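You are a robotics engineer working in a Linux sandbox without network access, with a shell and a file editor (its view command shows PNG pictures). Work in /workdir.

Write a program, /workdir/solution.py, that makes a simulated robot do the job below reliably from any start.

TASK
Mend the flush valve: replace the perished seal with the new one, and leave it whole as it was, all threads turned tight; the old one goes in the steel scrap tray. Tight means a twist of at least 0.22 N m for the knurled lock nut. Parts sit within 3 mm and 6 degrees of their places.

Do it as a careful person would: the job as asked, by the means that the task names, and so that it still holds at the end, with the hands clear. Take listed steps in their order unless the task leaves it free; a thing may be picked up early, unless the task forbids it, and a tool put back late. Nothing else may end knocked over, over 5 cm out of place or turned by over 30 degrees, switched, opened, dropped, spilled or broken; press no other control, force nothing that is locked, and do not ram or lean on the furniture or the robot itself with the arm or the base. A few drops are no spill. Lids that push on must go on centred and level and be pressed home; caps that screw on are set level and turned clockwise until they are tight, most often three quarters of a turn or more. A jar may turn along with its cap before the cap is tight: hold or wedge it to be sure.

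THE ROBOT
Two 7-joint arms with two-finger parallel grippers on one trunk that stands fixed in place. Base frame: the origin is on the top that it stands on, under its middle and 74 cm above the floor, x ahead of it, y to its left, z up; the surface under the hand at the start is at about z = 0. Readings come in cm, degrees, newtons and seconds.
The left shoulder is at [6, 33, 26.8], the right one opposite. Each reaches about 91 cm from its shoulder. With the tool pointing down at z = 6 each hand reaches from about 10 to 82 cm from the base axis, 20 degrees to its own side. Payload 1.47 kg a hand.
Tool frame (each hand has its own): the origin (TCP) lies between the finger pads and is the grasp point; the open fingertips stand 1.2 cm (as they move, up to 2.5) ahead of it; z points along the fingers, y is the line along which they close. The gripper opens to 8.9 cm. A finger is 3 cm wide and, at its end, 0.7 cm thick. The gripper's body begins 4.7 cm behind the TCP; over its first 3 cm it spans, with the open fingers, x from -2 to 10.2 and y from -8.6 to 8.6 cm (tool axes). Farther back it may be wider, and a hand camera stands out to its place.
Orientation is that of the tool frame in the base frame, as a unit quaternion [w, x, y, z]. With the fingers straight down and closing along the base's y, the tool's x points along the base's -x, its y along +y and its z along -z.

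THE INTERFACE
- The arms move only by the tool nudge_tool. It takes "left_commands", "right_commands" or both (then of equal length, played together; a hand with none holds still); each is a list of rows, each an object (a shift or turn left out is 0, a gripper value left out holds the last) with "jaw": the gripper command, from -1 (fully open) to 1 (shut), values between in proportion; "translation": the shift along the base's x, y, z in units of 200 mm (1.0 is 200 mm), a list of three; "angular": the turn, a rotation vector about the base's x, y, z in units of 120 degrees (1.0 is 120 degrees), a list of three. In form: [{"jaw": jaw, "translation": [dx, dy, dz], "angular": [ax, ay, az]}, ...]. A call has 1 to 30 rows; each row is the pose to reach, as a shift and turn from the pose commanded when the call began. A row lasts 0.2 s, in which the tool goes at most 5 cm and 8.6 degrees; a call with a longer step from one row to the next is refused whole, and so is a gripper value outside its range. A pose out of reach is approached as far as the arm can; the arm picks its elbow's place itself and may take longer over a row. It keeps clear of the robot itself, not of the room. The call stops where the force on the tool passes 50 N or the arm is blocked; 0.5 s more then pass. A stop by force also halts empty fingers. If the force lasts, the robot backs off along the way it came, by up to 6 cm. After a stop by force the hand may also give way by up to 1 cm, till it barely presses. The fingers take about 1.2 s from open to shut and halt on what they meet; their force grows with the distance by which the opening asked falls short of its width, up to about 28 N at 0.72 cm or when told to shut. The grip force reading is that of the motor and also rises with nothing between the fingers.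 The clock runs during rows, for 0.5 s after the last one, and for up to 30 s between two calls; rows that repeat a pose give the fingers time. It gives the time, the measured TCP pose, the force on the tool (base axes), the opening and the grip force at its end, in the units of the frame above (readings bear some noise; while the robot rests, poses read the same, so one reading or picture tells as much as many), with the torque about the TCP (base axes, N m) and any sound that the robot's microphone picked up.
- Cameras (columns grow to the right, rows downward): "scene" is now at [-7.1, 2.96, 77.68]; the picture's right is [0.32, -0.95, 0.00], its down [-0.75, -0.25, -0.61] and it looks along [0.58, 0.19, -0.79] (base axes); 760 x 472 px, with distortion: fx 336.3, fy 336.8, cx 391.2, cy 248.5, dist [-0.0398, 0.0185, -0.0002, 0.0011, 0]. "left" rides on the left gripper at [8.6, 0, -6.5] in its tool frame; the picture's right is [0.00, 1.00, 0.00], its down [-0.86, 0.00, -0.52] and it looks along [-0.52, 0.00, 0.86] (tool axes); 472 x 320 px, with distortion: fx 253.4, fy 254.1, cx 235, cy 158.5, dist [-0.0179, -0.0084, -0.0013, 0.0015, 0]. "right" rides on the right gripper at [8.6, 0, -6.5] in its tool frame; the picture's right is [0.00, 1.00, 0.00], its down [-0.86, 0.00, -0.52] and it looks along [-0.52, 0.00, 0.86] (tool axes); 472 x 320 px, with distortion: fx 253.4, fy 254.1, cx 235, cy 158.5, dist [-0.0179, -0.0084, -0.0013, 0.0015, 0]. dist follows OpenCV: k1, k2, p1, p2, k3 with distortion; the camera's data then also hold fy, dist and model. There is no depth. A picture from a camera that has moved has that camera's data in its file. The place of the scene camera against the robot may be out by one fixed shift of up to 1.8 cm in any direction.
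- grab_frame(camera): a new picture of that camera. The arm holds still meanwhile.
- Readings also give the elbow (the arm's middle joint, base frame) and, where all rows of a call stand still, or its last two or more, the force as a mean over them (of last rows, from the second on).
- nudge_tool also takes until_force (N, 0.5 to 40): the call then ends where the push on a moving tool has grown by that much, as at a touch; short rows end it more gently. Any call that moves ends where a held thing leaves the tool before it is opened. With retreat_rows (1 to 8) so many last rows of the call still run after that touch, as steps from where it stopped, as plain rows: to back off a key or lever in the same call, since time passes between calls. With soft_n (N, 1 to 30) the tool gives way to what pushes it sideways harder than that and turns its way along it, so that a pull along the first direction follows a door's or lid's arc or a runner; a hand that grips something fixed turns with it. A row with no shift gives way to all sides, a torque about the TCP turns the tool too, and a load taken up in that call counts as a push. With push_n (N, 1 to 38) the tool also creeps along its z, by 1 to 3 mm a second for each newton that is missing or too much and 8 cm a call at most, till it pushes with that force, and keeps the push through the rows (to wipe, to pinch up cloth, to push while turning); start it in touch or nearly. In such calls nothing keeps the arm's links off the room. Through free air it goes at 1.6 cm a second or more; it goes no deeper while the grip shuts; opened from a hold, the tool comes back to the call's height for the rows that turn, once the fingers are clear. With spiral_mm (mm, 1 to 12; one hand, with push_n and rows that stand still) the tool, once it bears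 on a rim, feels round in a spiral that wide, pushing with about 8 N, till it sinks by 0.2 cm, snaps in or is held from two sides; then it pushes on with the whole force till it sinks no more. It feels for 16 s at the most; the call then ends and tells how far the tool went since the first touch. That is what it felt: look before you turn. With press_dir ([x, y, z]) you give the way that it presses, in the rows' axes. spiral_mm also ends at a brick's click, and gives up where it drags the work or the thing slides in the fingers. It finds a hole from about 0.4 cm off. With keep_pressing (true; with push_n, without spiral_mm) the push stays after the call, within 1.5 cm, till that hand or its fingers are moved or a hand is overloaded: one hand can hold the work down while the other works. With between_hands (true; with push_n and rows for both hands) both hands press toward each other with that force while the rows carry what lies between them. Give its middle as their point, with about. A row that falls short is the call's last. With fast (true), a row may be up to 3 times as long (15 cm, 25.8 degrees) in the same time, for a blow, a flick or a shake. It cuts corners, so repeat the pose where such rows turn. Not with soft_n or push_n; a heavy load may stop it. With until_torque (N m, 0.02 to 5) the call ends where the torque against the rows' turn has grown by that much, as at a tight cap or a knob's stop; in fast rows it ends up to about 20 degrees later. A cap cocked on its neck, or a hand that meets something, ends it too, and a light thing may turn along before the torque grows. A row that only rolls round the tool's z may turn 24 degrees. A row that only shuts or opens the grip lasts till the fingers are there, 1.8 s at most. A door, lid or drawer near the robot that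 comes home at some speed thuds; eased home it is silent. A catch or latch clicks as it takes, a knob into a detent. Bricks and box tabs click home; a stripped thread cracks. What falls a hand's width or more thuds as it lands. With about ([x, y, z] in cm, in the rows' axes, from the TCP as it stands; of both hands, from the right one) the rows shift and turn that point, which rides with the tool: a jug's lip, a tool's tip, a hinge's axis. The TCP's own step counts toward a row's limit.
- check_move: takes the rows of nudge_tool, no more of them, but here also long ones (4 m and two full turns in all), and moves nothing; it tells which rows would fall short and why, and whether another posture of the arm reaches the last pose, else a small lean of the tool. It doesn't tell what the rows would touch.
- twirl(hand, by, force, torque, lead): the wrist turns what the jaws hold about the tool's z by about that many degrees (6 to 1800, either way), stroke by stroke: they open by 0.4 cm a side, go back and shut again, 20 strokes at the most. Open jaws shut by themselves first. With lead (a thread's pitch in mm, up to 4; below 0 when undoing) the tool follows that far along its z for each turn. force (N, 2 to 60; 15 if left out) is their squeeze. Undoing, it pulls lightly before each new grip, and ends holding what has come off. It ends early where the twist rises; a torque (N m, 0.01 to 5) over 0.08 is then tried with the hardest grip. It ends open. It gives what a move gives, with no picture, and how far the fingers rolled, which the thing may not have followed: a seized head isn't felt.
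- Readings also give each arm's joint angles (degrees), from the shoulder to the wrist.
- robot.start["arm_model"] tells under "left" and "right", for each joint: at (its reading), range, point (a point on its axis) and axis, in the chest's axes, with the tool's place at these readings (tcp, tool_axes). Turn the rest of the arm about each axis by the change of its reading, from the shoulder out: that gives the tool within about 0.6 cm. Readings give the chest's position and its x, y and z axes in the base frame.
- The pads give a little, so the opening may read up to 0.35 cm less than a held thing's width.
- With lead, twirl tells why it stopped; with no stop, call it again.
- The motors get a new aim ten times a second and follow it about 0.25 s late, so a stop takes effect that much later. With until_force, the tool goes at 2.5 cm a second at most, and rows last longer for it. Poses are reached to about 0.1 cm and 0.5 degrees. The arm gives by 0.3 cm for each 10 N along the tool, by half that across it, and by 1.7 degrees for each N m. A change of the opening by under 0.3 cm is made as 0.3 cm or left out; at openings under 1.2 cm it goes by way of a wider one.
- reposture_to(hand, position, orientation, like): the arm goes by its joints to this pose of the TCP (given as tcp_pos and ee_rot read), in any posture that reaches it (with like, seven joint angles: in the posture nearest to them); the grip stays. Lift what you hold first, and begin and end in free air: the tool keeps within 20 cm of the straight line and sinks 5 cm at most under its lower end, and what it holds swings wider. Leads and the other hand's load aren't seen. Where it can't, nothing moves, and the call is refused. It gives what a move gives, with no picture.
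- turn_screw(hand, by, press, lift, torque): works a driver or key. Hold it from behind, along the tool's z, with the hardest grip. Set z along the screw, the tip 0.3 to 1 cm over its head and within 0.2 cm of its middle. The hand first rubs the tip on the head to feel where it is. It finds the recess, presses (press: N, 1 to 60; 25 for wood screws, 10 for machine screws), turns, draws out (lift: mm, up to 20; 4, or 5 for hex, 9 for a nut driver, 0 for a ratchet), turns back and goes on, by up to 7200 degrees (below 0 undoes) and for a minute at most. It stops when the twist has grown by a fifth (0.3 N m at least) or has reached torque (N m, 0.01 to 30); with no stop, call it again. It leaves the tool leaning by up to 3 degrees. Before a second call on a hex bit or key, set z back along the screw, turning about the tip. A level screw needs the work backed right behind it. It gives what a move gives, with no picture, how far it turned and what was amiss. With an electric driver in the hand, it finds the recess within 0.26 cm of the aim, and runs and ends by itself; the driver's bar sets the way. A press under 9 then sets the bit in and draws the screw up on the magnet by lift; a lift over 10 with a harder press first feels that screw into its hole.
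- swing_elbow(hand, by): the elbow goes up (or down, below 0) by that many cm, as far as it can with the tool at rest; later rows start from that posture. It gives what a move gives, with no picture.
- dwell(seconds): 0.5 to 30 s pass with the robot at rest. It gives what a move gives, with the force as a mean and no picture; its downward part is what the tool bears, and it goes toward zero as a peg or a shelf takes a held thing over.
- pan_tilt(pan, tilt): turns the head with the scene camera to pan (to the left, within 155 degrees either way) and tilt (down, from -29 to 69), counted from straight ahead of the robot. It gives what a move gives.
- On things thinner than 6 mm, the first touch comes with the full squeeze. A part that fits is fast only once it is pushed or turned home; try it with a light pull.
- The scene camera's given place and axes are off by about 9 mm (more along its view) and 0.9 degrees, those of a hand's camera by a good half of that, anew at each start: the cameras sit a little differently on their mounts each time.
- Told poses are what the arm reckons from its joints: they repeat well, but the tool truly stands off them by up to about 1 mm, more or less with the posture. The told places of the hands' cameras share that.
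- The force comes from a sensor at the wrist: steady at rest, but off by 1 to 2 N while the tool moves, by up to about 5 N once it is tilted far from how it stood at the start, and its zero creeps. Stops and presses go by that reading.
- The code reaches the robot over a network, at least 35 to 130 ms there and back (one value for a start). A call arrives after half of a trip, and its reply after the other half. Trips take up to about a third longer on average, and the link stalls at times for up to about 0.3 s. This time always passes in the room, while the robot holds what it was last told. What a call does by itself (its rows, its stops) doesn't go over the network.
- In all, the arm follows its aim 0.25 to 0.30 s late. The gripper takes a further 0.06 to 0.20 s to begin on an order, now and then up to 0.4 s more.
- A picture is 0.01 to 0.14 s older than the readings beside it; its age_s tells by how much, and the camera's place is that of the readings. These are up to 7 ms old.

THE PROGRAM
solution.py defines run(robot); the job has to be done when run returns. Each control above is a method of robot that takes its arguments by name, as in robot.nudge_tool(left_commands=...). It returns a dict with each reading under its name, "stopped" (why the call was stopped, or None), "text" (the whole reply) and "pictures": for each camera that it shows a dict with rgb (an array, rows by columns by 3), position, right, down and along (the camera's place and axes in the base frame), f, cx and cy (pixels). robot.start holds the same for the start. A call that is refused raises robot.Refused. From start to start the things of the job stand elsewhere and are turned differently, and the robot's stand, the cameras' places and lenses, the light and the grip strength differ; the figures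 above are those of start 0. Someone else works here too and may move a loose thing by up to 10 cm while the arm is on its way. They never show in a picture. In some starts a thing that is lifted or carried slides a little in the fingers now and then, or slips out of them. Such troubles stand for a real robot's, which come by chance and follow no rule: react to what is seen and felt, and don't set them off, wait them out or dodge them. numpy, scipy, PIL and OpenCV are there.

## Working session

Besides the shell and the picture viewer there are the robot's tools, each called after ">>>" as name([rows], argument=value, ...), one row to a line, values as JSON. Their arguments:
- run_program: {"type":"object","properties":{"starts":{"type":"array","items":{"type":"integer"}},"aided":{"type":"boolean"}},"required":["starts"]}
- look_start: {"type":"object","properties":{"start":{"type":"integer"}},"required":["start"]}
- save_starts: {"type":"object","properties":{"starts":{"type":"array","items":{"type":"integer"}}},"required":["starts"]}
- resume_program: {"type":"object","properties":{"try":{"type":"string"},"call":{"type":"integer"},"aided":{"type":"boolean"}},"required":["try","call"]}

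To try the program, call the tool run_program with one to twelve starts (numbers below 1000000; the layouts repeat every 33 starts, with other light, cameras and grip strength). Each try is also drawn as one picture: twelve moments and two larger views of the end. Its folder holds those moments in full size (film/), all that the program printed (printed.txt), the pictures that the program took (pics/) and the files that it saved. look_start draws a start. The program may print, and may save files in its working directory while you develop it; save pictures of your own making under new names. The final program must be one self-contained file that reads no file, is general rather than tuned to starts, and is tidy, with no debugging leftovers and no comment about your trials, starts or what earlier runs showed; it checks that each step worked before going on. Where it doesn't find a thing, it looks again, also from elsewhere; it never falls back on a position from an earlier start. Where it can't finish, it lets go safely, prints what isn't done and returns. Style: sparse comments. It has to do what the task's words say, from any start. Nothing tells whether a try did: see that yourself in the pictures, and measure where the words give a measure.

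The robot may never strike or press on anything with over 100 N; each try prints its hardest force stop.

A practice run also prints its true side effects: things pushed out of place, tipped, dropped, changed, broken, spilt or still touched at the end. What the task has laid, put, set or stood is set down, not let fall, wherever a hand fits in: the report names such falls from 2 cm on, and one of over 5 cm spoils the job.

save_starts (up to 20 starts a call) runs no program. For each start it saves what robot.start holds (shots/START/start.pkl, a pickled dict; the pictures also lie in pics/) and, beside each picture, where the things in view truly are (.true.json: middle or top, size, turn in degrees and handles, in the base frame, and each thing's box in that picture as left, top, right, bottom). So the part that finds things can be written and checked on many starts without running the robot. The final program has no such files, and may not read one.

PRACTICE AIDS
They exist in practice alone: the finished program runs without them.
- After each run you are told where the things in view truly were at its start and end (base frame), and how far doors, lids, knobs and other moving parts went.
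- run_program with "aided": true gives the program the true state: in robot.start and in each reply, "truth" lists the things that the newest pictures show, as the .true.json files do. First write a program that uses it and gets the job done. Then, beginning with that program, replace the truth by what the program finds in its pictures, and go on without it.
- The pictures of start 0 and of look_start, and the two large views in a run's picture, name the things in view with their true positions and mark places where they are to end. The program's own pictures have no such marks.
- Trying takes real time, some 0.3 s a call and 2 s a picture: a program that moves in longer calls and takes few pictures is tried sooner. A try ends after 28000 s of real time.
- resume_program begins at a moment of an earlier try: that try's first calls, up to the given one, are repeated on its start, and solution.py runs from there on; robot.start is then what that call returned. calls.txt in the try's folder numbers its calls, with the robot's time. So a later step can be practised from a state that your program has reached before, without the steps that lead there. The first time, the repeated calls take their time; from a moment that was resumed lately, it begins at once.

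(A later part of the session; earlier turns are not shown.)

```bash
cd /workdir && cat src/e_*.py src/f_*.py
```

```text
def sphere_gap(a, b):
    """Least gap from any sphere of a (..., m, 4) to any of b (..., n, 4)."""
    square = (a[..., :3] ** 2).sum(-1)[..., None] + (b[..., :3] ** 2).sum(-1)[..., None, :] \
        - 2 * a[..., :3] @ np.swapaxes(b[..., :3], -1, -2)
    return (np.sqrt(np.maximum(square, 0)) - a[..., 3, None] - b[..., None, :, 3]).min((-1, -2))


class Way:
    """A checked run of hand poses at one azimuth, with the postures that the arm will take."""

    def __init__(self, azimuth, postures, cost):
        self.azimuth, self.postures, self.cost = azimuth, postures, cost


class Rig:
    """Readings, pictures, straight moves and planned travel of both arms."""

    def __init__(self, robot):
        self.robot, self.state = robot, dict(robot.start)
        self.arms = {hand: Kinematics(robot.start, hand) for hand in HANDS}
        self.palettes = {camera: Palette() for camera in HANDS + ("scene",)}
        self.mounts = {camera: np.zeros(6) for camera in self.palettes}
        self.room, self.things = Room(), []
        self.hand, self.load = "left", None
        self.aims = {hand: (self.position(hand), self.axes(hand)) for hand in HANDS}
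        self.random = np.random.default_rng(0)

    def call(self, control, **arguments):
        reply = getattr(self.robot, control)(**arguments)
        self.state.update(reply)
        return reply

    def read(self, name, hand=None):
        return np.array(self.state[f"{hand or self.hand}_{name}"], float)

    def position(self, hand=None):
        return self.read("tcp_pos", hand)

    def axes(self, hand=None):
        return from_quat(self.read("ee_rot", hand))

    def posture(self, hand=None):
        return self.read("joint angles", hand)

    def opening(self, hand=None):
        return float(self.read("opening", hand))

    def push(self):
        return self.read("force")[2]

    def give(self, force):
        return self.arms[self.hand].give(self.posture()) @ force

    @property
    def aim(self):
        return self.aims[self.hand][0]

    def note_aim(self, position, axes, stopped):
        """Rows count from the commanded pose, which is the one asked for unless the arm didn't get there."""
        yielded = self.give(self.read("force")) * (not stopped)
        if stopped or norm(self.position() - position) > 0.3 + 1.3 * norm(yielded) \
                or norm(turn_between(axes, self.axes())) > 3.5:
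            position, axes = self.position() - yielded * (norm(self.read("force")) > 5), self.axes()
        self.aims[self.hand] = position, axes

    def body(self, hand):
        return self.arms[hand].spheres(self.posture(hand), self.opening(hand))

    def other(self):
        return HANDS[1 - HANDS.index(self.hand)]

    def view(self, camera, picture):
        spheres = [MAST[:-2]] + [self.body(hand)[:len(LINKS) if hand == camera else None] for hand in HANDS]
        hulls = []
        if camera != "scene":
            hulls = finger_hulls(self.opening(camera))
            if self.load and camera == self.hand:
                hulls += self.load.hulls()
            hulls = [self.position(camera) + hull @ self.axes(camera).T for hull in hulls]
        return View(picture, self.palettes[camera], self.mounts[camera], np.vstack(spheres), hulls)

    def look(self, camera=None):
        camera = camera or self.hand
        return self.view(camera, self.call("grab_frame", camera=camera)["pictures"][camera])

    def rows(self, rows, **options):
        """Plays (shift, turn, opening or None) rows; tells whether the call was stopped."""
        commands = []
        for shift, rotation, width in rows:
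            commands.append({"translation": (np.ones(3) * shift / 20).tolist(),
                             "angular": (np.ones(3) * rotation / 120).tolist()})
            if width is not None:
                commands[-1]["jaw"] = float(np.clip(1 - 2 * width / 8.9, -1, 1))
        stopped = bool(self.call("nudge_tool", **{self.hand + "_commands": commands}, **options)["stopped"])
        self.note_aim(self.aim + rows[-1][0], turn(np.ones(3) * rows[-1][1]) @ self.aims[self.hand][1], stopped)
        return stopped

    def grip(self, width):
        self.rows([(0, 0, width)])

    def move(self, position, axes=None, width=None, step=4.0, **options):
        shift = position - self.aim
        rotation = np.zeros(3) if axes is None else turn_between(self.aims[self.hand][1], axes)
        count = int(np.clip(np.ceil(max(norm(shift) / step, norm(rotation) / 8.0)), 1, 30))
        return self.rows([(shift * k / count, rotation * k / count, width) for k in range(1, count + 1)], **options)

    def go_to_height(self, z, **options):
        return self.move(at(self.aim, z), **options)

    def clearance(self, q, opening, skip=(), alone=False):
        """For each posture the least room to spare, and how far the arm stands out over the table's edge."""
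        arm = self.arms[self.hand]
        spheres = arm.spheres(q, opening)
        moving, outer = spheres[..., 5:, :], spheres[..., 17:, :]
        lowest = (moving[..., :-4, 2] - moving[..., :-4, 3]).min(-1)
        if self.load:
            p, r = arm.pose(q)
            held = self.load.spheres()
            centres = p[..., None, :] + held[:, :3] @ np.swapaxes(r, -1, -2)
            held = np.concatenate([centres, np.broadcast_to(held[:, 3:], centres.shape[:-1] + (1,))], -1)
            moving, outer = np.concatenate([moving, held], -2), np.concatenate([outer, held], -2)
        overhang = (self.room.beyond(moving) + moving[..., 3]).max(-1)
        gaps = [8 * lowest, 28 - overhang, self.room.gap(moving[..., 3:, :]).min(-1) - 1.0,
                np.minimum(q - arm.low, arm.high - q).min(-1) - 4,
                sphere_gap(moving, MAST) - 1.2, sphere_gap(outer, spheres[..., :9, :]) - 0.8,
                sphere_gap(moving, self.body(self.other())[:5 if alone else None]) - 3.0]
        gaps += [thing.gap(moving).min(-1) - 0.8 for thing in self.things if thing not in skip]
        return np.min(gaps, 0), overhang

    def reach(self, points, axes):
        """Postures for the poses, with the elbow upright and swung to either side: (pose numbers, postures)."""
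        arm = self.arms[self.hand]
        wrist = points - 24.7 * axes[..., 2] - arm.shoulder
        seeds = np.tile([0.0, -10, 0, 110, 0, 80, 0], (len(points), 1))
        seeds[:, 0] = arm.side * np.degrees(np.arctan2(wrist[:, 1], wrist[:, 0]))
        seeds[:, 6] = turn_between(np.swapaxes(axes, 1, 2), np.swapaxes(arm.pose(seeds)[1], 1, 2))[:, 2] * arm.side
        upright = arm.solve(seeds, points, axes, 14, swivel=0.0)[0]
        swung = np.vstack([upright + [-s, 0, s, 0, 0, 0, 0] for s in (0, -35, 35)])
        q, good = arm.solve(swung, np.tile(points, (3, 1)), np.tile(axes, (3, 1, 1)), 12)
        q[:, 6] = wrap(q[:, 6])
        return np.flatnonzero(good) % len(points), q[good]

    def ways(self, keys, azimuths, opening, skip=(), alone=False, spin=np.eye(3)):
        """Ways through keys of (point, distance behind it, distance aside, pitch), cheapest first."""
        arm, azimuths = self.arms[self.hand], np.asarray(azimuths, float)
        keys = np.array([[*point, *rest] for point, *rest in keys])
        steps = [keys[0]]
        for a, b in zip(keys, keys[1:]):
            count = int(np.ceil(max(norm(b[:5] - a[:5]) / 4.5, abs(b[5] - a[5]) / 12, 1)))
            steps += list(np.linspace(a, b, count + 1)[1:])

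        def poses(step):
            points = step[:3] - step[3] * heading(azimuths) + step[4] * heading(azimuths + 90)
            return points, spin @ hand_axes(azimuths, step[5])

        index, q = self.reach(*poses(steps[0])) if len(azimuths) else ([], None)
        if not len(index):
            return []
        azimuths, postures, good = azimuths[index], [q], np.ones(len(q), bool)
        for step in steps[1:]:
            q, reached = arm.solve(q, *poses(step), 6)
            good &= reached & (np.abs(q - postures[-1]).max(1) < 35) & (q[:, 3] > 25)
            postures.append(q)
        postures = np.stack(postures, 1)
        gap, overhang = self.clearance(postures, opening, skip, alone)
        gap = gap.min(1)
        cost = 6 * (4 - np.minimum(gap, 4)) + 30 * (gap < 0) + 0.25 * np.maximum(overhang.max(1) - 8, 0) \
            + np.abs(postures[:, 0] - self.posture()).max(1) / 50 + np.abs(postures[:, 0, 2]) / 20
        return [Way(azimuths[i], postures[i], cost[i]) for i in np.argsort(cost) if good[i] and gap[i] > -0.7]

    def roll_room(self, q, sign, opening, skip, alone=False):
        """How far the hand can roll about the vertical from each of the postures q."""
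        arm, postures, good = self.arms[self.hand], [q], [np.ones(len(q), bool)]
        p, r = arm.pose(q)
        while good[-1].any():
            angle = sign * 10.0 * len(postures)
            q, reached = arm.solve(q, p, turn(angle * UP) @ r, 3)
            postures.append(q)
            # The arm may leave more of the roll to its last joint than this solution does.
            wrist = 0.4 * q[:, 6] + 0.6 * (postures[0][:, 6] - angle * arm.side)
            swing = np.abs(q - postures[0])[:, :6].max(1)
            good.append(good[-1] & reached & (wrist * sign * arm.side > -170) & (swing < 45))
        postures, good = np.array(postures), np.array(good)
        gap = np.full(good.shape, -np.inf)
        gap[good] = self.clearance(postures[good], opening, skip, alone)[0]
        return 10.0 * (np.argmax(gap < np.minimum(0, gap[0] - 0.05), 0) - 1)

    def waypoints(self, ends):
        """Postures above the two ends, and others strewn between those."""
        arm, raised, levels = self.arms[self.hand], ends, []
        points, axes = arm.pose(ends)
        for z in (14, 20, 27, 35, 42, 50):
            lifted, good = arm.solve(raised, np.maximum(points, [-1e3, -1e3, z]), axes, 15)
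            raised = np.where(good[:, None], lifted, raised)
            levels.append(raised)
        pairs = np.array(levels)[self.random.integers(0, len(levels), 500)]
        strewn = pairs[:, 0] + self.random.uniform(0, 1, (500, 1)) * (pairs[:, 1] - pairs[:, 0])
        strewn += self.random.normal(0, [16, 16, 16, 16, 12, 12, 35], strewn.shape)
        return np.vstack([np.unique(np.vstack(levels).round(), axis=0), strewn])

    def route(self, goal):
        """The quickest chain of straight joint moves that keeps clear, or None."""
        arm, opening = self.arms[self.hand], self.opening()
        ends = np.array([self.posture(), goal])
        needed = min(self.clearance(ends, opening)[0].min() - 0.15, 1.5)
        flattest = max(arm.pose(ends)[1][:, 2, 2].max() + 0.15, -0.5)

        def passable(a, b):
            line = np.linspace(a, b, int(np.abs(b - a).max() / 3) + 2)
            p, r = arm.pose(line)
            if p[:, 2].min() < min(p[0, 2], p[-1, 2]) - 3 or r[:, 2, 2].max() > flattest:
                return False
            return self.clearance(line, opening)[0].min() >= needed

        if passable(*ends):
            return [goal]
        nodes = self.waypoints(ends)
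        usable = (self.clearance(nodes, opening)[0] > needed + 0.1) & (arm.pose(nodes)[1][:, 2, 2] < flattest - 0.1)
        nodes = np.vstack([ends, nodes[usable][:90]])
        apart = np.abs(nodes[:, None] - nodes)
        cost = 40 + apart.max(-1) + 0.1 * apart.sum(-1)
        cost[0, 1] = cost[1, 0] = 0
        checked = set()
        for attempt in range(1200):
            before = csgraph.dijkstra(cost, indices=1, return_predecessors=True)[1]
            if before[0] < 0:
                return None
            path = [0]
            while path[-1] != 1:
                path.append(before[path[-1]])
            for i, k in sorted(set(zip(path, path[1:])) - checked):
                if not passable(nodes[i], nodes[k]):
                    cost[i, k] = cost[k, i] = 0
                    break
                checked.add((i, k))
            else:
                return list(nodes[path[1:]])
        return None

    def travel(self, goal):
        """Goes to a posture by the joints; tells whether it got there."""
        arm, route = self.arms[self.hand], self.route(goal)
        if route is None:
            return False
        while route:
            start = self.posture()
            p = arm.pose(np.linspace(start, route[0], 9))[0]
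            if norm(p - np.linspace(p[0], p[-1], 9)).max() > 17:
                route.insert(0, (start + route[0]) / 2)
                continue
            q = route.pop(0)
            if np.abs(q - start).max() < 0.5:
                continue
            p, r = arm.pose(q)
            try:
                reply = self.call("reposture_to", hand=self.hand, position=p.tolist(), orientation=to_quat(r),
                                  like=q.tolist())
            except self.robot.Refused:
                if np.abs(q - start).max() < 20:
                    return False
                route[:0] = [(start + q) / 2, q]
                continue
            self.note_aim(p, r, bool(reply["stopped"]))
            self.check_load()
            if reply["stopped"] or norm(self.position() - p) > 1.0:
                return False
        return True

    def enter(self, ways):
        for way in ways[:6]:
            if self.travel(way.postures[0]):
                return way
        return None

    def check_load(self):
        if self.load and self.opening() < self.load.width - 0.7:
            part, self.load = self.load, None
            part.place = self.position()[:2]
            raise Setback(f"the {part.name} slipped out of the fingers")


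AROUND = np.arange(0.0, 360.0, 15.0)
LIKELY, SURE = 0.8, 0.88


class Survey(Rig):
    """Finds the valve, the new seal and the tray, and maps what stands around them."""

    def __init__(self, robot):
        super().__init__(robot)
        self.valve = Thing("valve", BASE + HOUSING + NUT)
        self.spare = Part("new seal", NEW_SEAL, 4.68, 0.71, (50.0,))
        self.spare.shape = standing(NEW_SEAL, PEG_SEAT)
        self.board = Thing("seal board", [(7.8, 0.0, 0.9, None), (2.0, 0.9, 2.8, None)])
        self.tray = Thing("scrap tray", [(np.hypot(*TRAY[:2]), 0.0, TRAY[2], None)])
        self.tray_yaw = 0.0
        self.score = {self.valve: 0.0, self.spare: 0.0, self.tray: 0.0}
        self.seen_close = set()

    def footings(self):
        return np.vstack([MAST[:4]] + [self.body(hand)[:2] for hand in HANDS])

    def places_for(self, thing, step):
        sure = self.score[thing] > 0.94
        places = grid_around(thing.place, 12, step) if sure else grid_around(self.room.centre, norm(self.room.half), step)
        taken = [(foot[:2], foot[3]) for foot in self.footings()]
        taken += [(t.place, t.radius) for t, score in self.score.items() if t is not thing and score > 0.94]
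        free = self.room.beyond(places) < -2
        for place, radius in taken:
            free &= norm(places - place) > radius
        return places[free]

    def spot(self, view, close):
        """Notes the things that a picture shows; a hand camera places them better than the scene camera."""
        for thing, best in self.score.items():
            if best > 0.94 and (thing in self.seen_close or not close):
                continue
            yaw = self.tray_yaw
            if thing is self.tray:
                score, place, yaw = view.find_tray(self.places_for(thing, 1.0), self.room)
            else:
                found = matches(view, thing.shape, poses_at(self.places_for(thing, 0.5)), 3)
                found = [(colour * min(sharpness + 0.15, 1), pose[:2]) for colour, sharpness, pose in found]
                score, place = best_of(found + [(0.0, None)])
            if score < 0.5:
                continue
            same = best > 0 and norm(place - thing.place) < 8
            if same and score > LIKELY and close != (thing in self.seen_close):
                better = close
            else:
                better = score > best
            if better:
                thing.place, self.tray_yaw = place, yaw
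                self.seen_close -= {thing}
                self.seen_close |= {thing} if close and score > LIKELY else set()
            if better or same:
                self.score[thing] = max(score, best)

    def chart(self):
        for foot in self.footings():
            self.room.explain(foot, foot[3] + 1.5)
        for thing, score in self.score.items():
            if score > LIKELY:
                self.room.explain(thing.place, thing.radius + (1.0 if thing in self.seen_close else 3.0))
        self.room.settle()

    def raise_hands(self):
        for self.hand in HANDS:
            if self.aim[2] < 35:
                self.go_to_height(36.0)

    def high_postures(self, pitch, azimuths):
        shoulder = self.arms[self.hand].shoulder
        places = np.vstack([shoulder[:2] + ring(r, 0, n)[:, :2] for r, n in ((24, 12), (38, 16), (52, 20))])
        places = places[self.room.beyond(places) < -3]
        points = np.repeat(np.column_stack([places, np.full(len(places), 38.0)]), len(azimuths), 0)
        q = self.reach(points, hand_axes(np.tile(azimuths, len(places)), pitch))[1]
        return q[(np.abs(q[:, 2]) < 3) & (np.abs(q[:, 0]) < 150)]

    def lookouts(self, postures, points, weights):
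        """(worth, posture) for this hand: how much of the wanted table its camera would see from there."""
        arm = self.arms[self.hand]
        gap, overhang = self.clearance(postures, self.opening())
        limit = max(self.clearance(self.posture(), self.opening())[1], 16)
        bodies, found = np.vstack([MAST, self.body(self.other())]), []
        for q in postures[(gap > 1.5) & (overhang <= limit)]:
            p, r = arm.pose(q)
            eye = p + r @ [8.6, 0, -6.5]
            rays = (points - eye) / norm(points - eye)[:, None]
            across, down, along = (rays @ r @ [[0, -0.86, -0.52], [1, 0, 0], [0, -0.52, 0.86]]).T
            seen = (np.abs(across) < 0.85 * along) & (down > -0.58 * along) & (down < 0.2 * along) & (rays[:, 2] < -0.74)
            spheres = np.vstack([bodies, arm.spheres(q, 8.9)[:len(LINKS)]])
            ahead = rays[seen] @ (spheres[:, :3] - eye).T
            hidden = (ahead > 0) & (((spheres[:, :3] - eye) ** 2).sum(1) - ahead ** 2 < (spheres[:, 3] + 0.5) ** 2)
            seconds = 3 + np.abs(q - self.posture()).max() / 50
            area = weights[seen][~hidden.any(1)].sum()
            found.append((area / seconds, area, self.hand, q))
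        return found

    def wanted(self):
        """Table cells worth a look, and the worth of each in square centimetres."""
        room = self.room
        unseen = room.unclear() & ~room.looked
        weight = float(min(self.score.values()) < SURE) * ~room.wood
        for thing, score in self.score.items():
            if score > 0:
                distance = norm(room.cells - thing.place)
                weight += (distance < (24 if thing is self.tray else 33)) * (score > LIKELY)
                weight += 3.0 * (distance < 7) * (thing not in self.seen_close)
        unseen[1::2], unseen[:, 1::2] = False, False
        unseen &= weight > 0
        return room.floor_points(unseen), weight[unseen] * (2 * room.CELL) ** 2

    def survey(self):
        views = [(camera, self.view(camera, picture)) for camera, picture in self.robot.start["pictures"].items()]
        self.raise_hands()
        pan = self.state["head pan, tilt"][0]
        for pan in np.array([110, 0, -110]) * (1 if pan > 0 else -1):
            self.call("pan_tilt", pan=float(pan), tilt=58.0 if pan else 48.0)
            views.append(("scene", self.look("scene")))
        self.room.outline([view for camera, view in views if camera == "scene"])
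        for camera, view in views:
            self.spot(view, camera != "scene")
        for camera, view in views:
            if camera != "scene":
                self.room.carve(view, self.valve)
        postures = {}
        for self.hand in HANDS:
            postures[self.hand] = self.high_postures(102.0, AROUND[::4])
        for attempt in range(16):
            self.room.known[:] = False
            self.chart()
            missing = [thing.name for thing, score in self.score.items() if score < LIKELY]
            points, weights = self.wanted()
            options = []
            for self.hand in HANDS:
                options += [o for o in self.lookouts(postures[self.hand], points, weights) if o[1] > 70]
            if not options and missing:
                self.room.looked[:] = False
                continue
            for _, _, self.hand, q in sorted(options, key=lambda o: -o[0])[:8]:
                postures[self.hand] = postures[self.hand][np.abs(postures[self.hand] - q).max(1) > 1]
                if self.travel(q):
                    view = self.look()
                    self.spot(view, True)
                    self.room.carve(view, self.valve)
                    break
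            else:
                break
        missing = [thing.name for thing, score in self.score.items() if score < LIKELY]
        if missing:
            raise Failed("not found: " + ", ".join(missing))
        self.room.known[:] = False
        self.chart()
```

```bash
cd /workdir && cat src/g_*.py && sed -n 1,300p src/h_*.py
```

```text
class Seeker(Survey):
    """Measures things from close by, and looks for those that have been moved or have fallen."""

    def open_places(self, thing, centre, reach, step):
        places = grid_around(centre, reach, step)
        free = self.room.is_open(places)
        taken = [(foot[:2], foot[3] + 1) for foot in self.footings()]
        taken += [(t.place, min(t.radius, 2.9) + 1) for t in self.things if t not in (thing, self.board, self.tray)]
        for place, radius in taken:
            free &= norm(places - place) > radius
        return places[free]

    def others(self, thing):
        return [t for t in self.things if t is not thing and t is not self.board]

    def in_tray(self, poses):
        return (np.abs((poses[..., :2] - self.tray.place) @ turn(self.tray_yaw * UP)[:2, :2]) < TRAY[:2]).all(-1)

    def locate(self, thing, view=None, reach=13.0):
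        """Looks for a standing thing around its last known place and measures where it stands."""
        view = view or self.look()
        if thing is self.tray:
            score, place, yaw = view.find_tray(self.open_places(thing, thing.place, reach, 0.6), self.room)
            if score > 0.7:
                thing.place, self.tray_yaw = place, yaw
            return score > 0.7
        view.expect(self.others(thing))
        poses = poses_at(self.open_places(thing, thing.place, reach, 0.4))
        best = least = 0.55 if view.mount.any() else 0.42
        for colour, sharpness, pose in matches(view, thing.shape, poses, 3):
            if colour * sharpness > best:
                best, thing.place = colour * sharpness, pose[:2]
        return best > least

    def face(self, place):
        x, y, z = at(place, 0) - self.robot.start["pictures"]["scene"]["position"]
        tilt = np.degrees(np.arctan2(-z, np.hypot(x, y)))
        self.call("pan_tilt", pan=float(np.clip(np.degrees(np.arctan2(y, x)), -150, 150)), tilt=float(min(tilt, 68)))

    def scout(self, near, count):
        """Yields views of the table from high up, first those that show most around the place."""
        points = poses_at(self.open_places(None, near, 50, 3.0))[:, :3]
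        points = np.vstack([points, at(near, 0) + ring(2, 8, 8)])
        weights = np.exp(-norm(points[:, :2] - near) / 9)
        postures = self.high_postures(102.0, AROUND[::3])
        for attempt in range(count):
            for option in sorted(self.lookouts(postures, points, weights), key=lambda o: -o[0])[:8]:
                postures = postures[np.abs(postures - option[3]).max(1) > 1]
                if self.travel(option[3]):
                    view = self.look()
                    weights[view.pixels(points[:, None] + ring(4, 2, 6))[1].all(1)] *= 0.08
                    yield view
                    break

    def close_views(self, place, top):
        views, azimuths = [], AROUND[::2]
        for count in range(2):
            for above, behind, pitch in ((9, 0, 90), (18, 0, 90), (12, 6, 65), (20, 12, 60)):
                way = self.enter(self.ways([(at(place, top + above), behind, 0.0, pitch)], azimuths, self.opening()))
                if way:
                    views.append(self.look())
                    azimuths = azimuths[np.abs(wrap(azimuths - way.azimuth)) > (80 if pitch == 90 else 50)]
                    break
        return views

    def search(self, thing):
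        for view in self.scout(thing.place, 6):
            if self.locate(thing, view, 24.0):
                thing.just_found = True
                return
        raise Setback(f"the {thing.name} can't be found")

    def resting_poses(self, part, centre, reach):
        """Sets of poses: standing on the table, lying on it, sitting on the rod, hanging on it."""
        half, places = part.length / 2, self.open_places(part, centre, reach, 0.6 if part.length < 2 else 1.0)
        kinds = [poses_at(places, half)]
        if not part.thin:
            azimuths = range(0, 180, 30) if half < 1 else range(0, 360, 20)
            kinds.append(np.vstack([poses_at(places, part.radius, 90 * heading(a)[:2]) for a in azimuths]))
        for poses in kinds:
            poses[:, 2] += TRAY_FLOOR * self.in_tray(poses) + BOARD_TOP * (norm(poses[:, :2] - self.board.place) < 5.8)
        if part.seated is not OLD_SEAL and norm(self.valve.place - centre) < reach:
            heights = np.arange(part.seat, ROD_TOP + 0.5, 0.5) + half
            kinds.append(np.array([poses_at(self.valve.place, z) for z in heights]))
            if half > 1:
                kinds.append(poses_at(self.valve.place, 13) + self.random.uniform(-1, 1, (12000, 5)) * [6, 6, 6, 70, 70])
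        return kinds

    def sightings(self, part, view):
        """Poses in which the part may show in the picture, the likeliest first."""
        found = []
        for poses in self.resting_poses(part, part.place, 45.0):
            found += [(colour * sharpness - 0.003 * norm(pose[:2] - part.place), pose) for colour, sharpness, pose
                      in matches(view, part.guises[0], poses[view.pixels(poses[:, :3])[1]], 6)]
        return sorted(found, key=lambda sighting: -sighting[0])

    def fit_part(self, part, views, centre):
        """The pose of the part's middle that best explains the views: (score, pose, number of its guise)."""
        fits = [(0.0, None, 0)]
        for poses in self.resting_poses(part, centre, 10.0):
            for rest in peaks(poses, likeness(views, part.guises[0], poses), 0.4, 4):
                level = not rest[3:].any()
                for number, shape in enumerate(part.guises[:1] if level else part.guises):
                    trials = [(views[0].snap(shape, rest, 1.2), [0, 1] if level else [0, 1, 3, 4], 0.05 * level)]
                    if len(views) > 1:
                        trials.append((fit_colours(views, shape, rest, self.random), [0, 1, 2, 3, 4], 0.0))
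                    for pose, free, bonus in trials:
                        pose, sharpness = fit_edges(views, shape, pose, free, (8, 5, 3, 2))
                        fits.append((sharpness * likeness(views, shape, pose[None])[0] + bonus, pose, number))
        return best_of(fits)

    def hunt(self, part):
        """Looks for a part that may stand, lie or lean anywhere; gives its pose, or None, and its guise."""
        dismissed = []
        for view in self.scout(part.place, 8):
            view.expect(self.others(part))
            guesses = [pose for score, pose in self.sightings(part, view)
                       if score > 0.4 and sum(norm(pose[:2] - place) < 4 for place in dismissed) < 2]
            for guess in guesses[:1]:
                size = np.hypot(part.radius, part.length / 2)
                self.things.append(Thing(part.name, [(size, 0.0, max(guess[2] + size, part.length), None)], guess[:2]))
                views = self.close_views(guess, self.things[-1].top)
                self.things.pop()
                for close in views:
                    close.expect(self.others(part))
                score, pose, guise = self.fit_part(part, views, guess[:2]) if views else (0, None, 0)
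                # The tray's walls hide much of what has fallen into it.
                boxed = score and self.in_tray(pose) and norm(part.place - self.tray.place) < 16
                if score > (0.45 if boxed else 0.72 if part.length < 2 else 0.58):
                    return pose, guise
                dismissed.append(guess[:2])
        return None, 0


LEAD = 0.15 / 360
ROLL_SPREAD = 4.7
TIGHT, TWIST_AIM = 0.22, 0.34
SLANTS = (30.0, 40.0, 50.0, 65.0, 78.0, 90.0, 102.0, 115.0, 128.0, 140.0, 150.0)
PROBES = np.array([(0, 0), (1, 0), (-1, 0), (0, 1), (0, -1), (2, 0), (-2, 0), (1.3, 1.3), (-1.3, 1.3), (-1.3, -1.3),
                   (1.3, -1.3), (3, 0), (-3, 0)]) * 0.12


class Job(Seeker):
    def __init__(self, robot):
        super().__init__(robot)
        self.nut = Part("lock nut", NUT, 3.3, 1.45, (90.0,))
        self.housing = Part("housing", HOUSING, 5.77, 9.75, (90.0, 76.0, 64.0))
        self.tube = Part("overflow tube", TUBE, 2.39, 7.25, (90.0, 76.0, 64.0))
        self.old = Part("perished seal", OLD_SEAL, 4.68, 0.71, (50.0,))
        # The float may slide along a tube that has fallen over.
        self.tube.guises += [[(2.2, -4.5, -4.0, None), (1.2, -4.0, z, "pale"), (2.15, z, z + 3.6, "blue"),
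                              (1.2, z + 3.6, 4.5, "pale")] for z in (-2.8, -1.6)]
        self.nut_on_rim = Part("lock nut", [(1.67, 0.0, 3.3, None)], 3.3, 1.8, (50.0,))
        self.stack = [self.old, self.tube, self.housing, self.nut]
        self.reserved = None
        self.rest, self.unwound = np.zeros(3), 0.0

    def enlist(self, part, seated):
        (self.stack if seated else self.things).append(part)
        self.restack()

    def unlist(self, part):
        self.stack = [p for p in self.stack if p is not part]
        self.things = [t for t in self.things if t is not part]
        self.restack()

    def restack(self):
        shown = self.stack[self.stack.index(self.housing):] if self.housing in self.stack else self.stack
        self.valve.shape = BASE + [c for part in shown for c in part.seated]

    def underfoot(self, thing):
        """The thing itself, and the low ones that it stands on or against."""
        return [thing] + [t for t in (self.board, self.tray) if norm(t.place - thing.place) < t.radius + 1]

    def looks(self, thing):
        """Groups of (height, behind, aside, pitch) to look down at a thing from; a load mustn't hide it."""
        if self.load in (self.housing, self.tube):
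            return [[(ROD_TOP + 2.2 + self.load.hold, 0.0, aside, 90.0) for aside in (-10.0, 10.0)]]
        z = thing.top + 5.5
        return [[(z, 0.0, 0.0, 90.0)], [(z + 2, 3.0, 0.0, 72.0)], [(z + 10, 0.0, 0.0, 90.0)]]

    def part_ways(self, part, thing, bottom, azimuths=AROUND, alone=False):
        """Ways to look down at a thing, tilt the hand, go down to the part's place and lift it clear."""
        skip, ways = self.underfoot(thing), []
        for group in self.looks(thing):
            for look, *stance in group:
                keys = [(at(thing.place, look), *stance)]
                keys += [(at(thing.place, z), part.behind, 0.0, part.pitch)
                         for z in (look, bottom + part.hold, ROD_TOP + 1.8 + part.hold)]
                ways += self.ways(keys, azimuths, part.spread, skip, alone)
            if ways:
                break
        return sorted(ways, key=lambda way: way.cost)

    def tray_ways(self, alone=False):
        keys = [(at(self.tray.place, 17.0), 7.0, 0.0, 60.0)]
        keys += [(at(self.tray.place, z), self.old.behind, 0.0, self.old.pitch) for z in (9.0, 1.4 + self.old.hold)]
        ways = self.ways(keys, AROUND, self.old.spread, [self.tray], alone)
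        for way in ways:
            way.cost += 5 * abs(np.cos(np.radians(way.azimuth - self.tray_yaw)))
        return sorted(ways, key=lambda way: way.cost)

    def rolling_ways(self, alone=False):
        """Ways down to the nut, those first that leave the hand most room to roll there."""
        keys = [(at(self.valve.place, z), 0.0, 0.0, 90.0) for z in (ROD_TOP + 5.5, self.nut.seat + self.nut.hold)]
        ways = self.ways(keys, AROUND[::2], ROLL_SPREAD, [self.valve], alone)
        if not ways:
            return []
        postures = np.array([way.postures[-1] for way in ways])
        rooms = sum(self.roll_room(postures, sign, ROLL_SPREAD, [self.valve], alone) for sign in (-1, 1))
        for way, room in zip(ways, rooms):
            way.cost = 0.3 * way.cost + 8000 / (room + 1)
        return sorted((way for way, room in zip(ways, rooms) if room >= 40), key=lambda way: way.cost)

    def high_ways(self):
        azimuths = [way.azimuth for way in self.rolling_ways()[:4]]
        return self.ways([(at(self.valve.place, 29.0), 0.0, 0.0, 90.0)], azimuths, self.opening())

    def choose_grasp(self, part, thing, alone=False):
        """Settles on the pitch that suits the part where it is and at the valve; gives the ways to it."""
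        options, bottom = [], part.seat if thing is self.valve else part.bottom
        flush = part.thin and thing is part and abs(bottom - PEG_SEAT) > 0.01
        for pitch in part.pitches:
            part.grasp(pitch, flush)
            ways = self.part_ways(part, thing, bottom, alone=alone)
            onward = ways if thing is self.valve or len(part.pitches) < 2 else self.part_ways(part, self.valve, part.seat)
            cost = (ways[0].cost + onward[0].cost) / 2 + 0.6 * (90 - pitch) if ways and onward else np.inf
            options.append((cost, pitch, ways))
        cost, pitch, ways = min(options, key=lambda option: option[0])
        part.grasp(pitch, flush)
        return ways if cost < np.inf else []

    def outlook(self, alone):
        """This hand's best ways to the old seal, the new one, the tray, the housing and the nut."""
        ways = [self.choose_grasp(self.old, self.valve, alone), self.choose_grasp(self.spare, self.spare, alone),
                self.tray_ways(alone), self.choose_grasp(self.housing, self.valve, alone)]
        rolling = all(ways) and self.rolling_ways(alone)
        return [w[0] for w in ways] + rolling[:8] if rolling else None

    def choose_arm(self):
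        self.board.place = self.spare.place
        self.things = [self.valve, self.spare, self.board, self.tray]
        plans = []
        for self.hand in HANDS:
            ways = self.outlook(True)
            if ways:
                plans.append((sum(way.cost for way in ways[:5]), self.hand, ways))
        for _, worker, ways in sorted(plans, key=lambda plan: plan[0]):
            arm = self.arms[worker]
            self.reserved = arm.spheres(np.vstack([way.postures for way in ways[:4]]), 6.0).reshape(-1, 4)
            between = [np.linspace(ways[0].postures[0], way.postures[0], 6) for way in ways[1:3]]
            swept = arm.spheres(np.vstack([way.postures[::3] for way in ways] + between), 6.0)[:, 5:].reshape(-1, 4)
            self.hand = HANDS[1 - HANDS.index(worker)]
            self.park(swept)
            self.hand = worker
            if self.outlook(False):
                return
        raise Failed("neither arm has a clear way to the valve, the new seal and the tray")

    def park(self, swept):
        postures = np.vstack([self.posture(), self.high_postures(90.0, AROUND[::4])])
        gap, overhang = self.clearance(postures, self.opening())
        spheres = self.arms[self.hand].spheres(postures, self.opening())[:, 9:]
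        distance = np.array([sphere_gap(s, swept) for s in spheres])
        cost = np.abs(postures - postures[0]).max(1) / 40 - np.minimum(distance, 30) + 0.3 * np.maximum(overhang, 0)
        for i in np.argsort(cost):
            if i == 0 or (gap[i] > 2 and overhang[i] <= max(overhang[0], 16) and self.travel(postures[i])):
                return

    def stand_over(self, thing, plan):
        """Takes the first pose of a planned way and follows the thing till it is seen under the hand."""
        for attempt in range(6):
            aim, way = thing.place, self.enter(plan())
            if way is None:
                raise Setback(f"no clear way to the {thing.name}")
            trusted, thing.just_found = thing.just_found, False
            if self.locate(thing) or trusted:
                if norm(thing.place - aim) < 1.5:
                    return way.azimuth
            elif isinstance(thing, Part):
                raise Setback(f"the {thing.name} isn't where it was left")
            else:
                self.search(thing)
            self.chart()
        raise Setback(f"the {thing.name} doesn't stay in one place")

    def stand_over_part(self, part, thing, bottom):
        def plan():
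            first = part.azimuth or 0.0
            ways = self.part_ways(part, thing, bottom, first + AROUND)
            keep_turn = part.azimuth is not None and part in (self.housing, self.tube)
            return sorted(ways, key=lambda way: way.cost + 40 * (keep_turn and way.azimuth != first))

        return self.stand_over(thing, plan)

    def lower(self, z, step=1.0):
        """Goes down to height z; tells whether it met something on the way."""
        last = np.inf
        for attempt in range(6):
            stopped = self.go_to_height(z, step=step, until_force=3.0)
            self.check_load()
            if not stopped:
                return False
            if self.aim[2] < z + 0.75 or self.aim[2] > last - 0.15:
                break
            last = self.aim[2]
        return True

    def touch_down(self, part, level):
        """Lowers the held part onto a surface; gives how far above the expected height it met something."""
        z = level + max(part.hold, finger_depth(part.width, part.pitch))
        self.go_to_height(z + 3.2)
        self.check_load()
        self.rest = self.read("force")
        touched = self.lower(z - 0.5, 0.4) or self.lower(z - 1.5, 0.4)
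        return self.position()[2] - z if touched else np.inf

    def bear(self, push=0.0):
        """The shift after which the hand pushes straight down with this force."""
        return self.give(self.read("force") - self.rest - push * UP)

    def roll(self, angle, rate=24.0, start=0.0, lead=0.0, before=(), **options):
        count = max(1, int(np.ceil(abs(angle) / rate)))
        rows = [(start + lead * turned * UP, turned * UP, None) for turned in np.linspace(0, angle, count + 1)[1:]]
        return self.rows(list(before) + rows, **options)

    def stroke(self, angle, rate, push, **options):
        """Turns the nut along its thread under a push that keeps the loose valve from turning with it."""
        azimuth, down, sign = azimuth_of(self.axes()), self.bear(push), np.sign(angle)
        stopped = self.roll(angle, rate, down, LEAD, [(down / 2, 0, None), (down, 0, None)], **options)
        self.unwound += sign * ((sign * (azimuth_of(self.axes()) - azimuth) + 5) % 360 - 5)
        return stopped

    def free_roll(self, sign):
        return self.roll_room(self.posture()[None], sign, ROLL_SPREAD, [self.valve])[0]

    def measure_valve(self):
        """Views from all round the valve show how the hand's camera sits, and then where the valve stands."""
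        mount = self.mounts[self.hand]
        for attempt in range(4):
            mount[:] = 0
            self.stand_over(self.valve, self.high_ways)
            self.stand_over(self.valve, self.rolling_ways)
            views, places = [], []
            for leg in range(3):
                self.roll(self.free_roll(1) if leg == 0 else -self.free_roll(-1) / (3 - leg))
                views.append(self.look())
                self.room.carve(views[-1], self.valve)
                if self.locate(self.valve, views[-1]):
                    places.append(self.valve.place)
            if len(places) == 3 and np.ptp(places, axis=0).max() < 3.0:
                self.valve.place, sharpness = calibrate(views, self.valve.shape, np.mean(places, 0))
                if sharpness > 0.82 - 0.04 * attempt and np.abs(mount).max() < 2.5:
                    return self.chart()
        raise Failed("the valve can't be measured")

    def follow_valve(self):
        """Measures the valve again; a small change is mostly the picture's own error."""
        known = self.valve.place
        found = self.locate(self.valve)
        if norm(self.valve.place - known) < 0.2:
            self.valve.place = 0.65 * known + 0.35 * self.valve.place
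        return found

    def nut_height(self):
        return self.nut.seat + self.nut.hold + np.clip(LEAD * self.unwound, 0, 0.93)

    def shut_on(self, part):
        self.grip(0)
        return -(0.5 if part.flush else 0.3) < self.opening() - part.width < 0.3

    def regrip(self, sign):
        """Opens, rolls back as far as there is room, and shuts on the nut again."""
        ease = self.bear()
        self.roll(-sign * self.free_roll(-sign), start=ease, before=[(ease, 0, None), (ease, 0, ROLL_SPREAD)])
        if self.free_roll(sign) >= 40 and self.follow_valve() and norm(self.valve.place - self.aim[:2]) < 0.9:
            self.move(at(self.valve.place, self.nut_height()), hand_axes(azimuth_of(self.axes())))
            self.rest = self.read("force")
            if self.shut_on(self.nut):
                return
        self.grip(self.nut.spread)
        self.go_to_height(ROD_TOP + 5.5)
        self.reach_nut(sign)

    def on_thread(self):
        """Pulls the nut a little: while it is on the thread, the valve's weight hangs on it."""
        self.rows([(self.bear(), 0, None)])
        z = self.aim[2]
        for pull in (0.15, 0.3, 0.5, 1.0):
            self.go_to_height(z + pull)
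            if self.push() - self.rest[2] < -1.5:
                self.go_to_height(z, step=0.3)
                return True
        return False

    def reach_nut(self, sign):
        for attempt in range(4):
            known = self.valve.place
            self.stand_over(self.valve, self.rolling_ways)
            if norm(self.valve.place - known) < 0.2:
                self.valve.place = known
            self.move(at(self.valve.place, ROD_TOP + 3.5), width=ROLL_SPREAD + 0.5)
            if not self.lower(self.nut_height()):
                self.roll(-sign * self.free_roll(-sign), before=[(0, 0, ROLL_SPREAD)])
                self.rest = self.read("force")
                if self.shut_on(self.nut):
                    return
            self.grip(self.nut.spread + 1)
            self.go_to_height(ROD_TOP + 5.5)
        raise Setback("the lock nut can't be gripped")

    def unscrew(self):
        self.reach_nut(1)
        for count in range(70):
            if self.unwound < 45:
                self.stroke(min(self.free_roll(1), 50.0), 6.0, 18.0)
            self.stroke(self.free_roll(1), 24.0, 10.0)
            if self.unwound > 360 * 4 and not self.on_thread():
                return self.lift(self.nut)
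            if self.unwound > 360 * 14:
                break
            self.regrip(1)
        raise Failed("the lock nut doesn't come off")

    def lift(self, part, height=None):
        self.unlist(part)
        self.load = part
        self.go_to_height(height or ROD_TOP + 1.8 + part.hold, step=2.5)
        self.check_load()

    def close_in(self, part, z):
        """Goes down round the part and shuts; flush fingers first feel for the surface under it."""
```

```bash
cd /workdir && sed -n 300,640p src/h_*.py
```

```text
        """Goes down round the part and shuts; flush fingers first feel for the surface under it."""
        self.rest = self.read("force")
        touched = self.lower(z + 1.0)
        if not touched:
            touched = self.lower(z - 0.8 * part.flush, 0.25 if part.flush else 1.0)
        if self.position()[2] > z + 0.8:
            return False
        if touched:
            advance = (tip_ahead(part.width) - tip_ahead(self.opening())) * -self.axes()[2, 2]
            self.rows([((self.bear()[2] + advance) * UP, 0, None)])
        if self.shut_on(part):
            return True
        self.grip(part.spread)
        return False

    def take(self, part):
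        if part is self.nut and part in self.stack:
            return self.unscrew()
        for attempt in range(2):
            thing, bottom = (self.valve, part.seat) if part in self.stack else (part, part.bottom)
            self.choose_grasp(part, thing)
            part.azimuth = azimuth = self.stand_over_part(part, thing, bottom)
            if part is self.spare and bottom == PEG_SEAT:
                self.board.place = part.place
            look = self.position()[2]
            place = thing.place - part.behind * heading(azimuth)[:2]
            self.move(at(place, look - 1.5), hand_axes(azimuth, part.pitch), part.spread)
            if abs(self.opening() - part.spread) > 0.4:
                self.grip(part.spread)
            self.move(at(place, look - 2.0))
            if self.close_in(part, bottom + part.hold):
                return self.lift(part)
            self.go_to_height(look)
        raise Setback(f"the {part.name} can't be gripped")

    def slanted_grasps(self, part, pose, extra):
        """(cost, way, TCP, grasp) for grasps that match the part's lean; a grasp is (pitch, hold, behind)."""
        tilt, upright, options = norm(pose[3:]), lean_axes(pose), []
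        toward = np.degrees(np.arctan2(pose[4], pose[3])) - 90
        sides = [(toward, -tilt), (toward + 180, tilt)] if tilt > 8 else [(a, 0.0) for a in AROUND[::2]]
        banks = (0.0, -20.0, 20.0) if tilt > 50 and part.length > 4 else (0.0,)
        skip = self.underfoot(part) + [self.valve] * bool(norm(pose[:2] - self.valve.place) < 2.5)
        spread = part.spread + 0.6
        for (azimuth, change), pitch, bank in itertools.product(sides, SLANTS, banks):
            own, forward, spin = pitch + change, heading(azimuth), turn(bank * upright[:, 2])
            part.grasp(own, part.thin)
            body = hand_spheres(part.width)[:-4]
            if own > 185 or part.hold + (body[:, :3] @ hand_axes(0.0, own)[2] - body[:, 3]).min() < 0:
                continue
            point = pose[:3] + spin @ upright @ ((part.hold + extra - part.length / 2) * UP - part.behind * forward)
            lowest = finger_depth(part.width, pitch) + spread / 2 * np.sin(np.radians(abs(bank))) - 0.02 * abs(bank)
            point[2] = max(point[2], lowest + 0.15 * (not part.thin))
            local = (point - pose[:3]) @ spin @ upright
            keys = [(at(point, z), 0.0, 0.0, pitch) for z in (point[2] + 16.0, point[2])]
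            for way in self.ways(keys, [azimuth], spread, skip, spin=spin)[:1]:
                cost = way.cost + 0.12 * (abs(own - 90) + abs(pitch - 90)) + 0.5 * abs(bank)
                options.append((cost, way, point, (own, local[2] + part.length / 2, -local @ forward)))
        return options

    def pick_up(self, part, poses, extra=0.0):
        """Takes a part that lies, leans or stands in a tight place, so that it can be stood on a free spot."""
        options = [option for pose in poses for option in self.slanted_grasps(part, pose, extra)]
        for _, way, point, grasp in sorted(options, key=lambda option: option[0])[:10]:
            part.pitch, part.hold, part.behind = grasp
            self.load = part
            spots = self.set_down_ways(part, 1)
            self.load = None
            if spots and self.travel(way.postures[0]):
                self.grip(part.spread + 0.6)
                self.go_to_height(point[2] + 2 * part.radius + 4)
                if self.close_in(part, point[2]):
                    part.azimuth = part.azimuth_at_valve
                    return self.lift(part, point[2] + 16.0)
                raise Setback(f"the {part.name} can't be gripped")
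        raise Setback(f"the {part.name} lies where the hand can't take it")

    def recover(self, part):
        """Finds a part that has gone astray and makes it ready to be taken; tells whether it needs taking."""
        if part in self.stack:
            part.place = self.valve.place
        self.unlist(part)
        if self.opening() < part.spread - 0.3:
            self.grip(part.spread)
        self.go_to_height(max(self.aim[2], 30.0))
        self.grip(8.9)
        pose, guise = self.hunt(part)
        if pose is None:
            # What shows nowhere on the table has most likely slid back down the rod.
            self.enlist(part, True)
            return True
        if part is self.old and self.in_tray(pose):
            return False
        poses = [pose]
        if part.length < 2 and pose[3:].any():
            # Both faces of a flat part look alike.
            poses.append(poses_at(pose, pose[2], pose[3:] * (1 - 180 / norm(pose[3:]))))
            poses = [p for p in poses if lean_axes(p)[:, 2] @ (UP + 0.8 * part.facing) > -0.3]
            pose = poses[0]
        part.place, part.azimuth = pose[:2], None
        tilt, bottom = norm(pose[3:]), pose[2] - part.length / 2
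        on_rod = norm(pose[:2] - self.valve.place) < 1.2 and tilt < 15
        levels = [0.0, PEG_SEAT] if part is self.spare else [0.0]
        part.shape = standing(part.seated, next((z for z in levels if abs(bottom - z) < 0.35), bottom))
        if on_rod and (abs(bottom - part.seat) < 0.8 or part is self.nut):
            self.enlist(part, True)
        elif tilt < 8 and not on_rod and self.choose_grasp(part, part):
            part.just_found = True
            self.enlist(part, False)
        else:
            self.pick_up(part, poses, 0.5 * guise)
        return True

    def stand_on_rim(self, nut):
        """Gives the held nut the first half of a turn over, and notes which way its lower face then looks."""
        self.set_aside(nut)
        self.unlist(nut)
        wheel = self.nut_on_rim
        wheel.place = nut.place
        self.pick_up(wheel, [poses_at(nut.place, nut.length / 2, 90 * heading(a)[:2]) for a in AROUND[::2]])
        self.set_aside(wheel)
        self.unlist(wheel)
        nut.place, nut.facing = wheel.place, heading(wheel.azimuth) * np.sign(90 - wheel.pitch)

    def let_go(self, height):
        """Eases the push off, opens and rises to the height."""
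        part, self.load = self.load, None
        ease = np.clip(self.bear(0.5)[2], 0, 0.6) * UP
        self.rows([(ease, 0, None), (ease, 0, part.width + 1.3)] + [(ease, 0, None)] * 3)
        if self.opening() < part.width + 0.6:
            self.grip(part.width + 1.6)
        self.go_to_height(height)

    def free_spots(self, part):
        room = self.room
        good = room.bare > part.radius + 3.0
        places, cost = room.cells[good], 1.5 * np.maximum(10 - room.bare[good], 0)
        cost += np.maximum(norm(places - self.valve.place), 17)
        for thing in self.things:
            spare = norm(places - thing.place) - thing.radius - part.radius
            cost += np.where(spare < 4.5, 1e3, 2 * np.maximum(9 - spare, 0))
        tried = []
        for place in places[np.argsort(cost)][:(cost < 1e3).sum()]:
            spot = Thing("free spot", standing(part.seated), place)
            if all(norm(place - p) > 4 for p in tried) and spot.gap(self.reserved).min() > 3.5:
                tried.append(place)
                yield spot

    def set_down_ways(self, part, wanted):
        options = []
        for count, spot in zip(range(80), self.free_spots(part)):
            lowest = max(part.hold, finger_depth(part.width, part.pitch))
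            keys = [(at(spot.place, z), part.behind, 0.0, part.pitch) for z in (ROD_TOP + 1.8 + part.hold, lowest)]
            if part is self.nut_on_rim:
                keys.append((at(spot.place, lowest + 0.3), 0.0, 0.0, 190.0 - part.pitch))
            ways = self.ways(keys, AROUND[::2], part.spread)
            options += [(way.cost + 0.4 * count, way) for way in ways[:1]]
            if len(options) >= wanted:
                break
        return [option[1] for option in sorted(options, key=lambda option: option[0])]

    def set_aside(self, part):
        for count, way in enumerate(self.set_down_ways(part, 8)):
            if not self.travel(way.postures[0]):
                continue
            carry = self.aim
            if self.touch_down(part, 0.0) < (1.2 if count == 0 else 3.0):
                part.place = (self.position() + part.behind * heading(way.azimuth))[:2]
                part.shape = standing(part.seated)
                part.azimuth_at_valve, part.azimuth = part.azimuth, way.azimuth
                self.enlist(part, False)
                return self.let_go(part.top + 5.5)
            self.move(carry)
        raise Failed(f"no free spot for the {part.name}")

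    def discard(self, part):
        for attempt in range(4):
            azimuth = self.stand_over(self.tray, self.tray_ways)
            above = at(self.tray.place, 8.0) - part.behind * heading(azimuth)
            self.move(above, hand_axes(azimuth, part.pitch))
            if self.touch_down(part, TRAY_FLOOR) < 0.9:
                return self.let_go(14.0)
            self.move(at(above, 12.0))
        raise Setback("the perished seal can't be laid in the tray")

    def thread_on(self, part, azimuth, bottom, slack):
        """Lowers the held part over the rod, feeling round where it catches: "rests", "caught" or "sinks"."""
        axes, forward = hand_axes(azimuth, part.pitch), heading(azimuth)
        centre = at(self.valve.place, 0) - part.behind * forward
        height, goal = ROD_TOP + 1.8 + part.hold, bottom + part.hold
        self.move(at(centre, height + 0.5), axes)
        self.rest = self.read("force")
        outcome = "caught"
        for along, across in PROBES:
            self.move(at(centre + along * forward + across * np.cross(UP, forward), height), axes)
            stages = ((ROD_TOP - 0.8 + part.hold, 0.3), (goal + 3.6, 1.0), (goal - 0.6, 0.35))
            if not any(self.lower(z, step) for z, step in stages if goal - 0.6 <= z < self.aim[2]):
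                outcome = "sinks"
                break
            if self.position()[2] < goal + slack:
                return "rests"
            height = self.position()[2] + 0.4
        self.go_to_height(ROD_TOP + 2.5 + part.hold)
        return outcome

    def refit(self, part):
        part.azimuth = part.azimuth_at_valve
        for attempt in range(2):
            known = self.valve.place
            azimuth = self.stand_over_part(part, self.valve, part.seat)
            if attempt == 0 and norm(self.valve.place - known) < 0.3:
                self.valve.place = known
            if self.thread_on(part, azimuth, part.seat, 1.4) == "rests":
                self.let_go(ROD_TOP + 5.5)
                self.enlist(part, True)
                self.move(at(self.valve.place, ROD_TOP + 5.5), hand_axes(azimuth))
                if not self.locate(self.valve):
                    raise Setback(f"the {part.name} isn't seen in its place")
                return
        raise Setback(f"the {part.name} doesn't go over the rod")

    def tighten(self):
        """Twists in small steps under a firm push; gives the best twist."""
        zero, best, height = self.read("moment")[2], 0.0, self.position()[2]
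        down = self.bear(18.0)
        self.rows([(down / 2, 0, None), (down, 0, None)])
        for step in range(int(min(self.free_roll(-1), 56) / 4)):
            self.roll(-4.0, 2.0, 0.6 * self.bear(18.0))
            best = max(best, self.read("moment")[2] - zero)
            if best >= TWIST_AIM or (step > 4 and best < 0.08) or self.position()[2] < height - 0.7:
                break
        return best

    def screw_on(self, part):
        known = self.valve.place
        azimuth = self.stand_over(self.valve, self.rolling_ways)
        if norm(self.valve.place - known) < 0.3:
            self.valve.place = known
        outcome = self.thread_on(part, azimuth, part.seat + 0.9, 0.45)
        if outcome == "sinks":
            self.stand_on_rim(part)
            raise Setback("the thread doesn't take the lock nut this way up")
        if outcome == "caught":
            raise Setback("the lock nut doesn't go onto the rod")
        self.load = None
        self.enlist(part, True)
        self.unwound, best = 0.93 / LEAD, 0.0
        for count in range(70):
            angle = self.free_roll(-1)
            rate = 24.0 if self.unwound - angle > 400 else 12.0
            stopped = self.stroke(-min(angle, 27 * rate), rate, 10.0, until_torque=0.16)
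            if stopped:
                self.regrip(-1)
                best = max(best, self.tighten())
            if best >= TWIST_AIM or self.unwound < -360 * 4:
                break
            self.regrip(-1)
        ease = self.bear()
        self.rows([(ease, 0, None), (ease, 0, part.spread)])
        self.go_to_height(ROD_TOP + 5.5)
        self.unwound = max(self.unwound, 0.0)
        if best < TIGHT:
            raise Setback("the lock nut isn't tight")
        if self.unwound > 360 * 2.5:
            raise Setback("the lock nut binds before it is down")

    def shift(self, part, put):
        """Takes a part and puts it where it belongs; after a setback it is found, stood up and taken afresh."""
        problem = None
        for attempt in range(7):
            try:
                if problem and not self.load and not self.recover(part):
                    return None
                if self.load and put != self.set_aside:
                    self.set_aside(part)
                if not self.load:
                    self.take(part)
                return put(part)
            except Setback as setback:
                problem = setback
                print("Trying again:", problem)
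        raise problem

    def prepare(self):
        self.survey()
        self.choose_arm()
        self.face(self.valve.place)
        self.measure_valve()

    def withdraw(self):
        """Sets down what the hand holds, opens it and takes it up out of the way."""
        try:
            if self.load:
                self.set_aside(self.load)
        except Failed:
            if self.load:
                self.lower(self.load.hold - 1.0)
        self.load = None
        if self.read("grip_force") > 5:
            self.rows([(0, 0, min(self.opening() + 2.0, 8.9))])
        self.go_to_height(max(self.aim[2], 30.0))

    def mend(self):
        """Gives the steps that are left undone."""
        steps = [(f"take off the {part.name}", part, self.set_aside) for part in (self.nut, self.housing, self.tube)]
        steps += [("lay the perished seal in the scrap tray", self.old, self.discard)]
        steps += [(f"put on the {part.name}", part, self.refit) for part in (self.spare, self.tube, self.housing)]
        steps += [("screw the lock nut on tight", self.nut, self.screw_on)]
        try:
            self.prepare()
            while steps:
                self.shift(*steps[0][1:])
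                steps.pop(0)
        except (Failed, self.robot.Refused) as problem:
            print("Stopped:", problem)
        with contextlib.suppress(Failed, self.robot.Refused):
            self.withdraw()
        return [step[0] for step in steps]


def run(robot):
    undone = Job(robot).mend()
    print("Not done: " + "; ".join(undone) if undone else "The seal is replaced and the lock nut is tight.")
```

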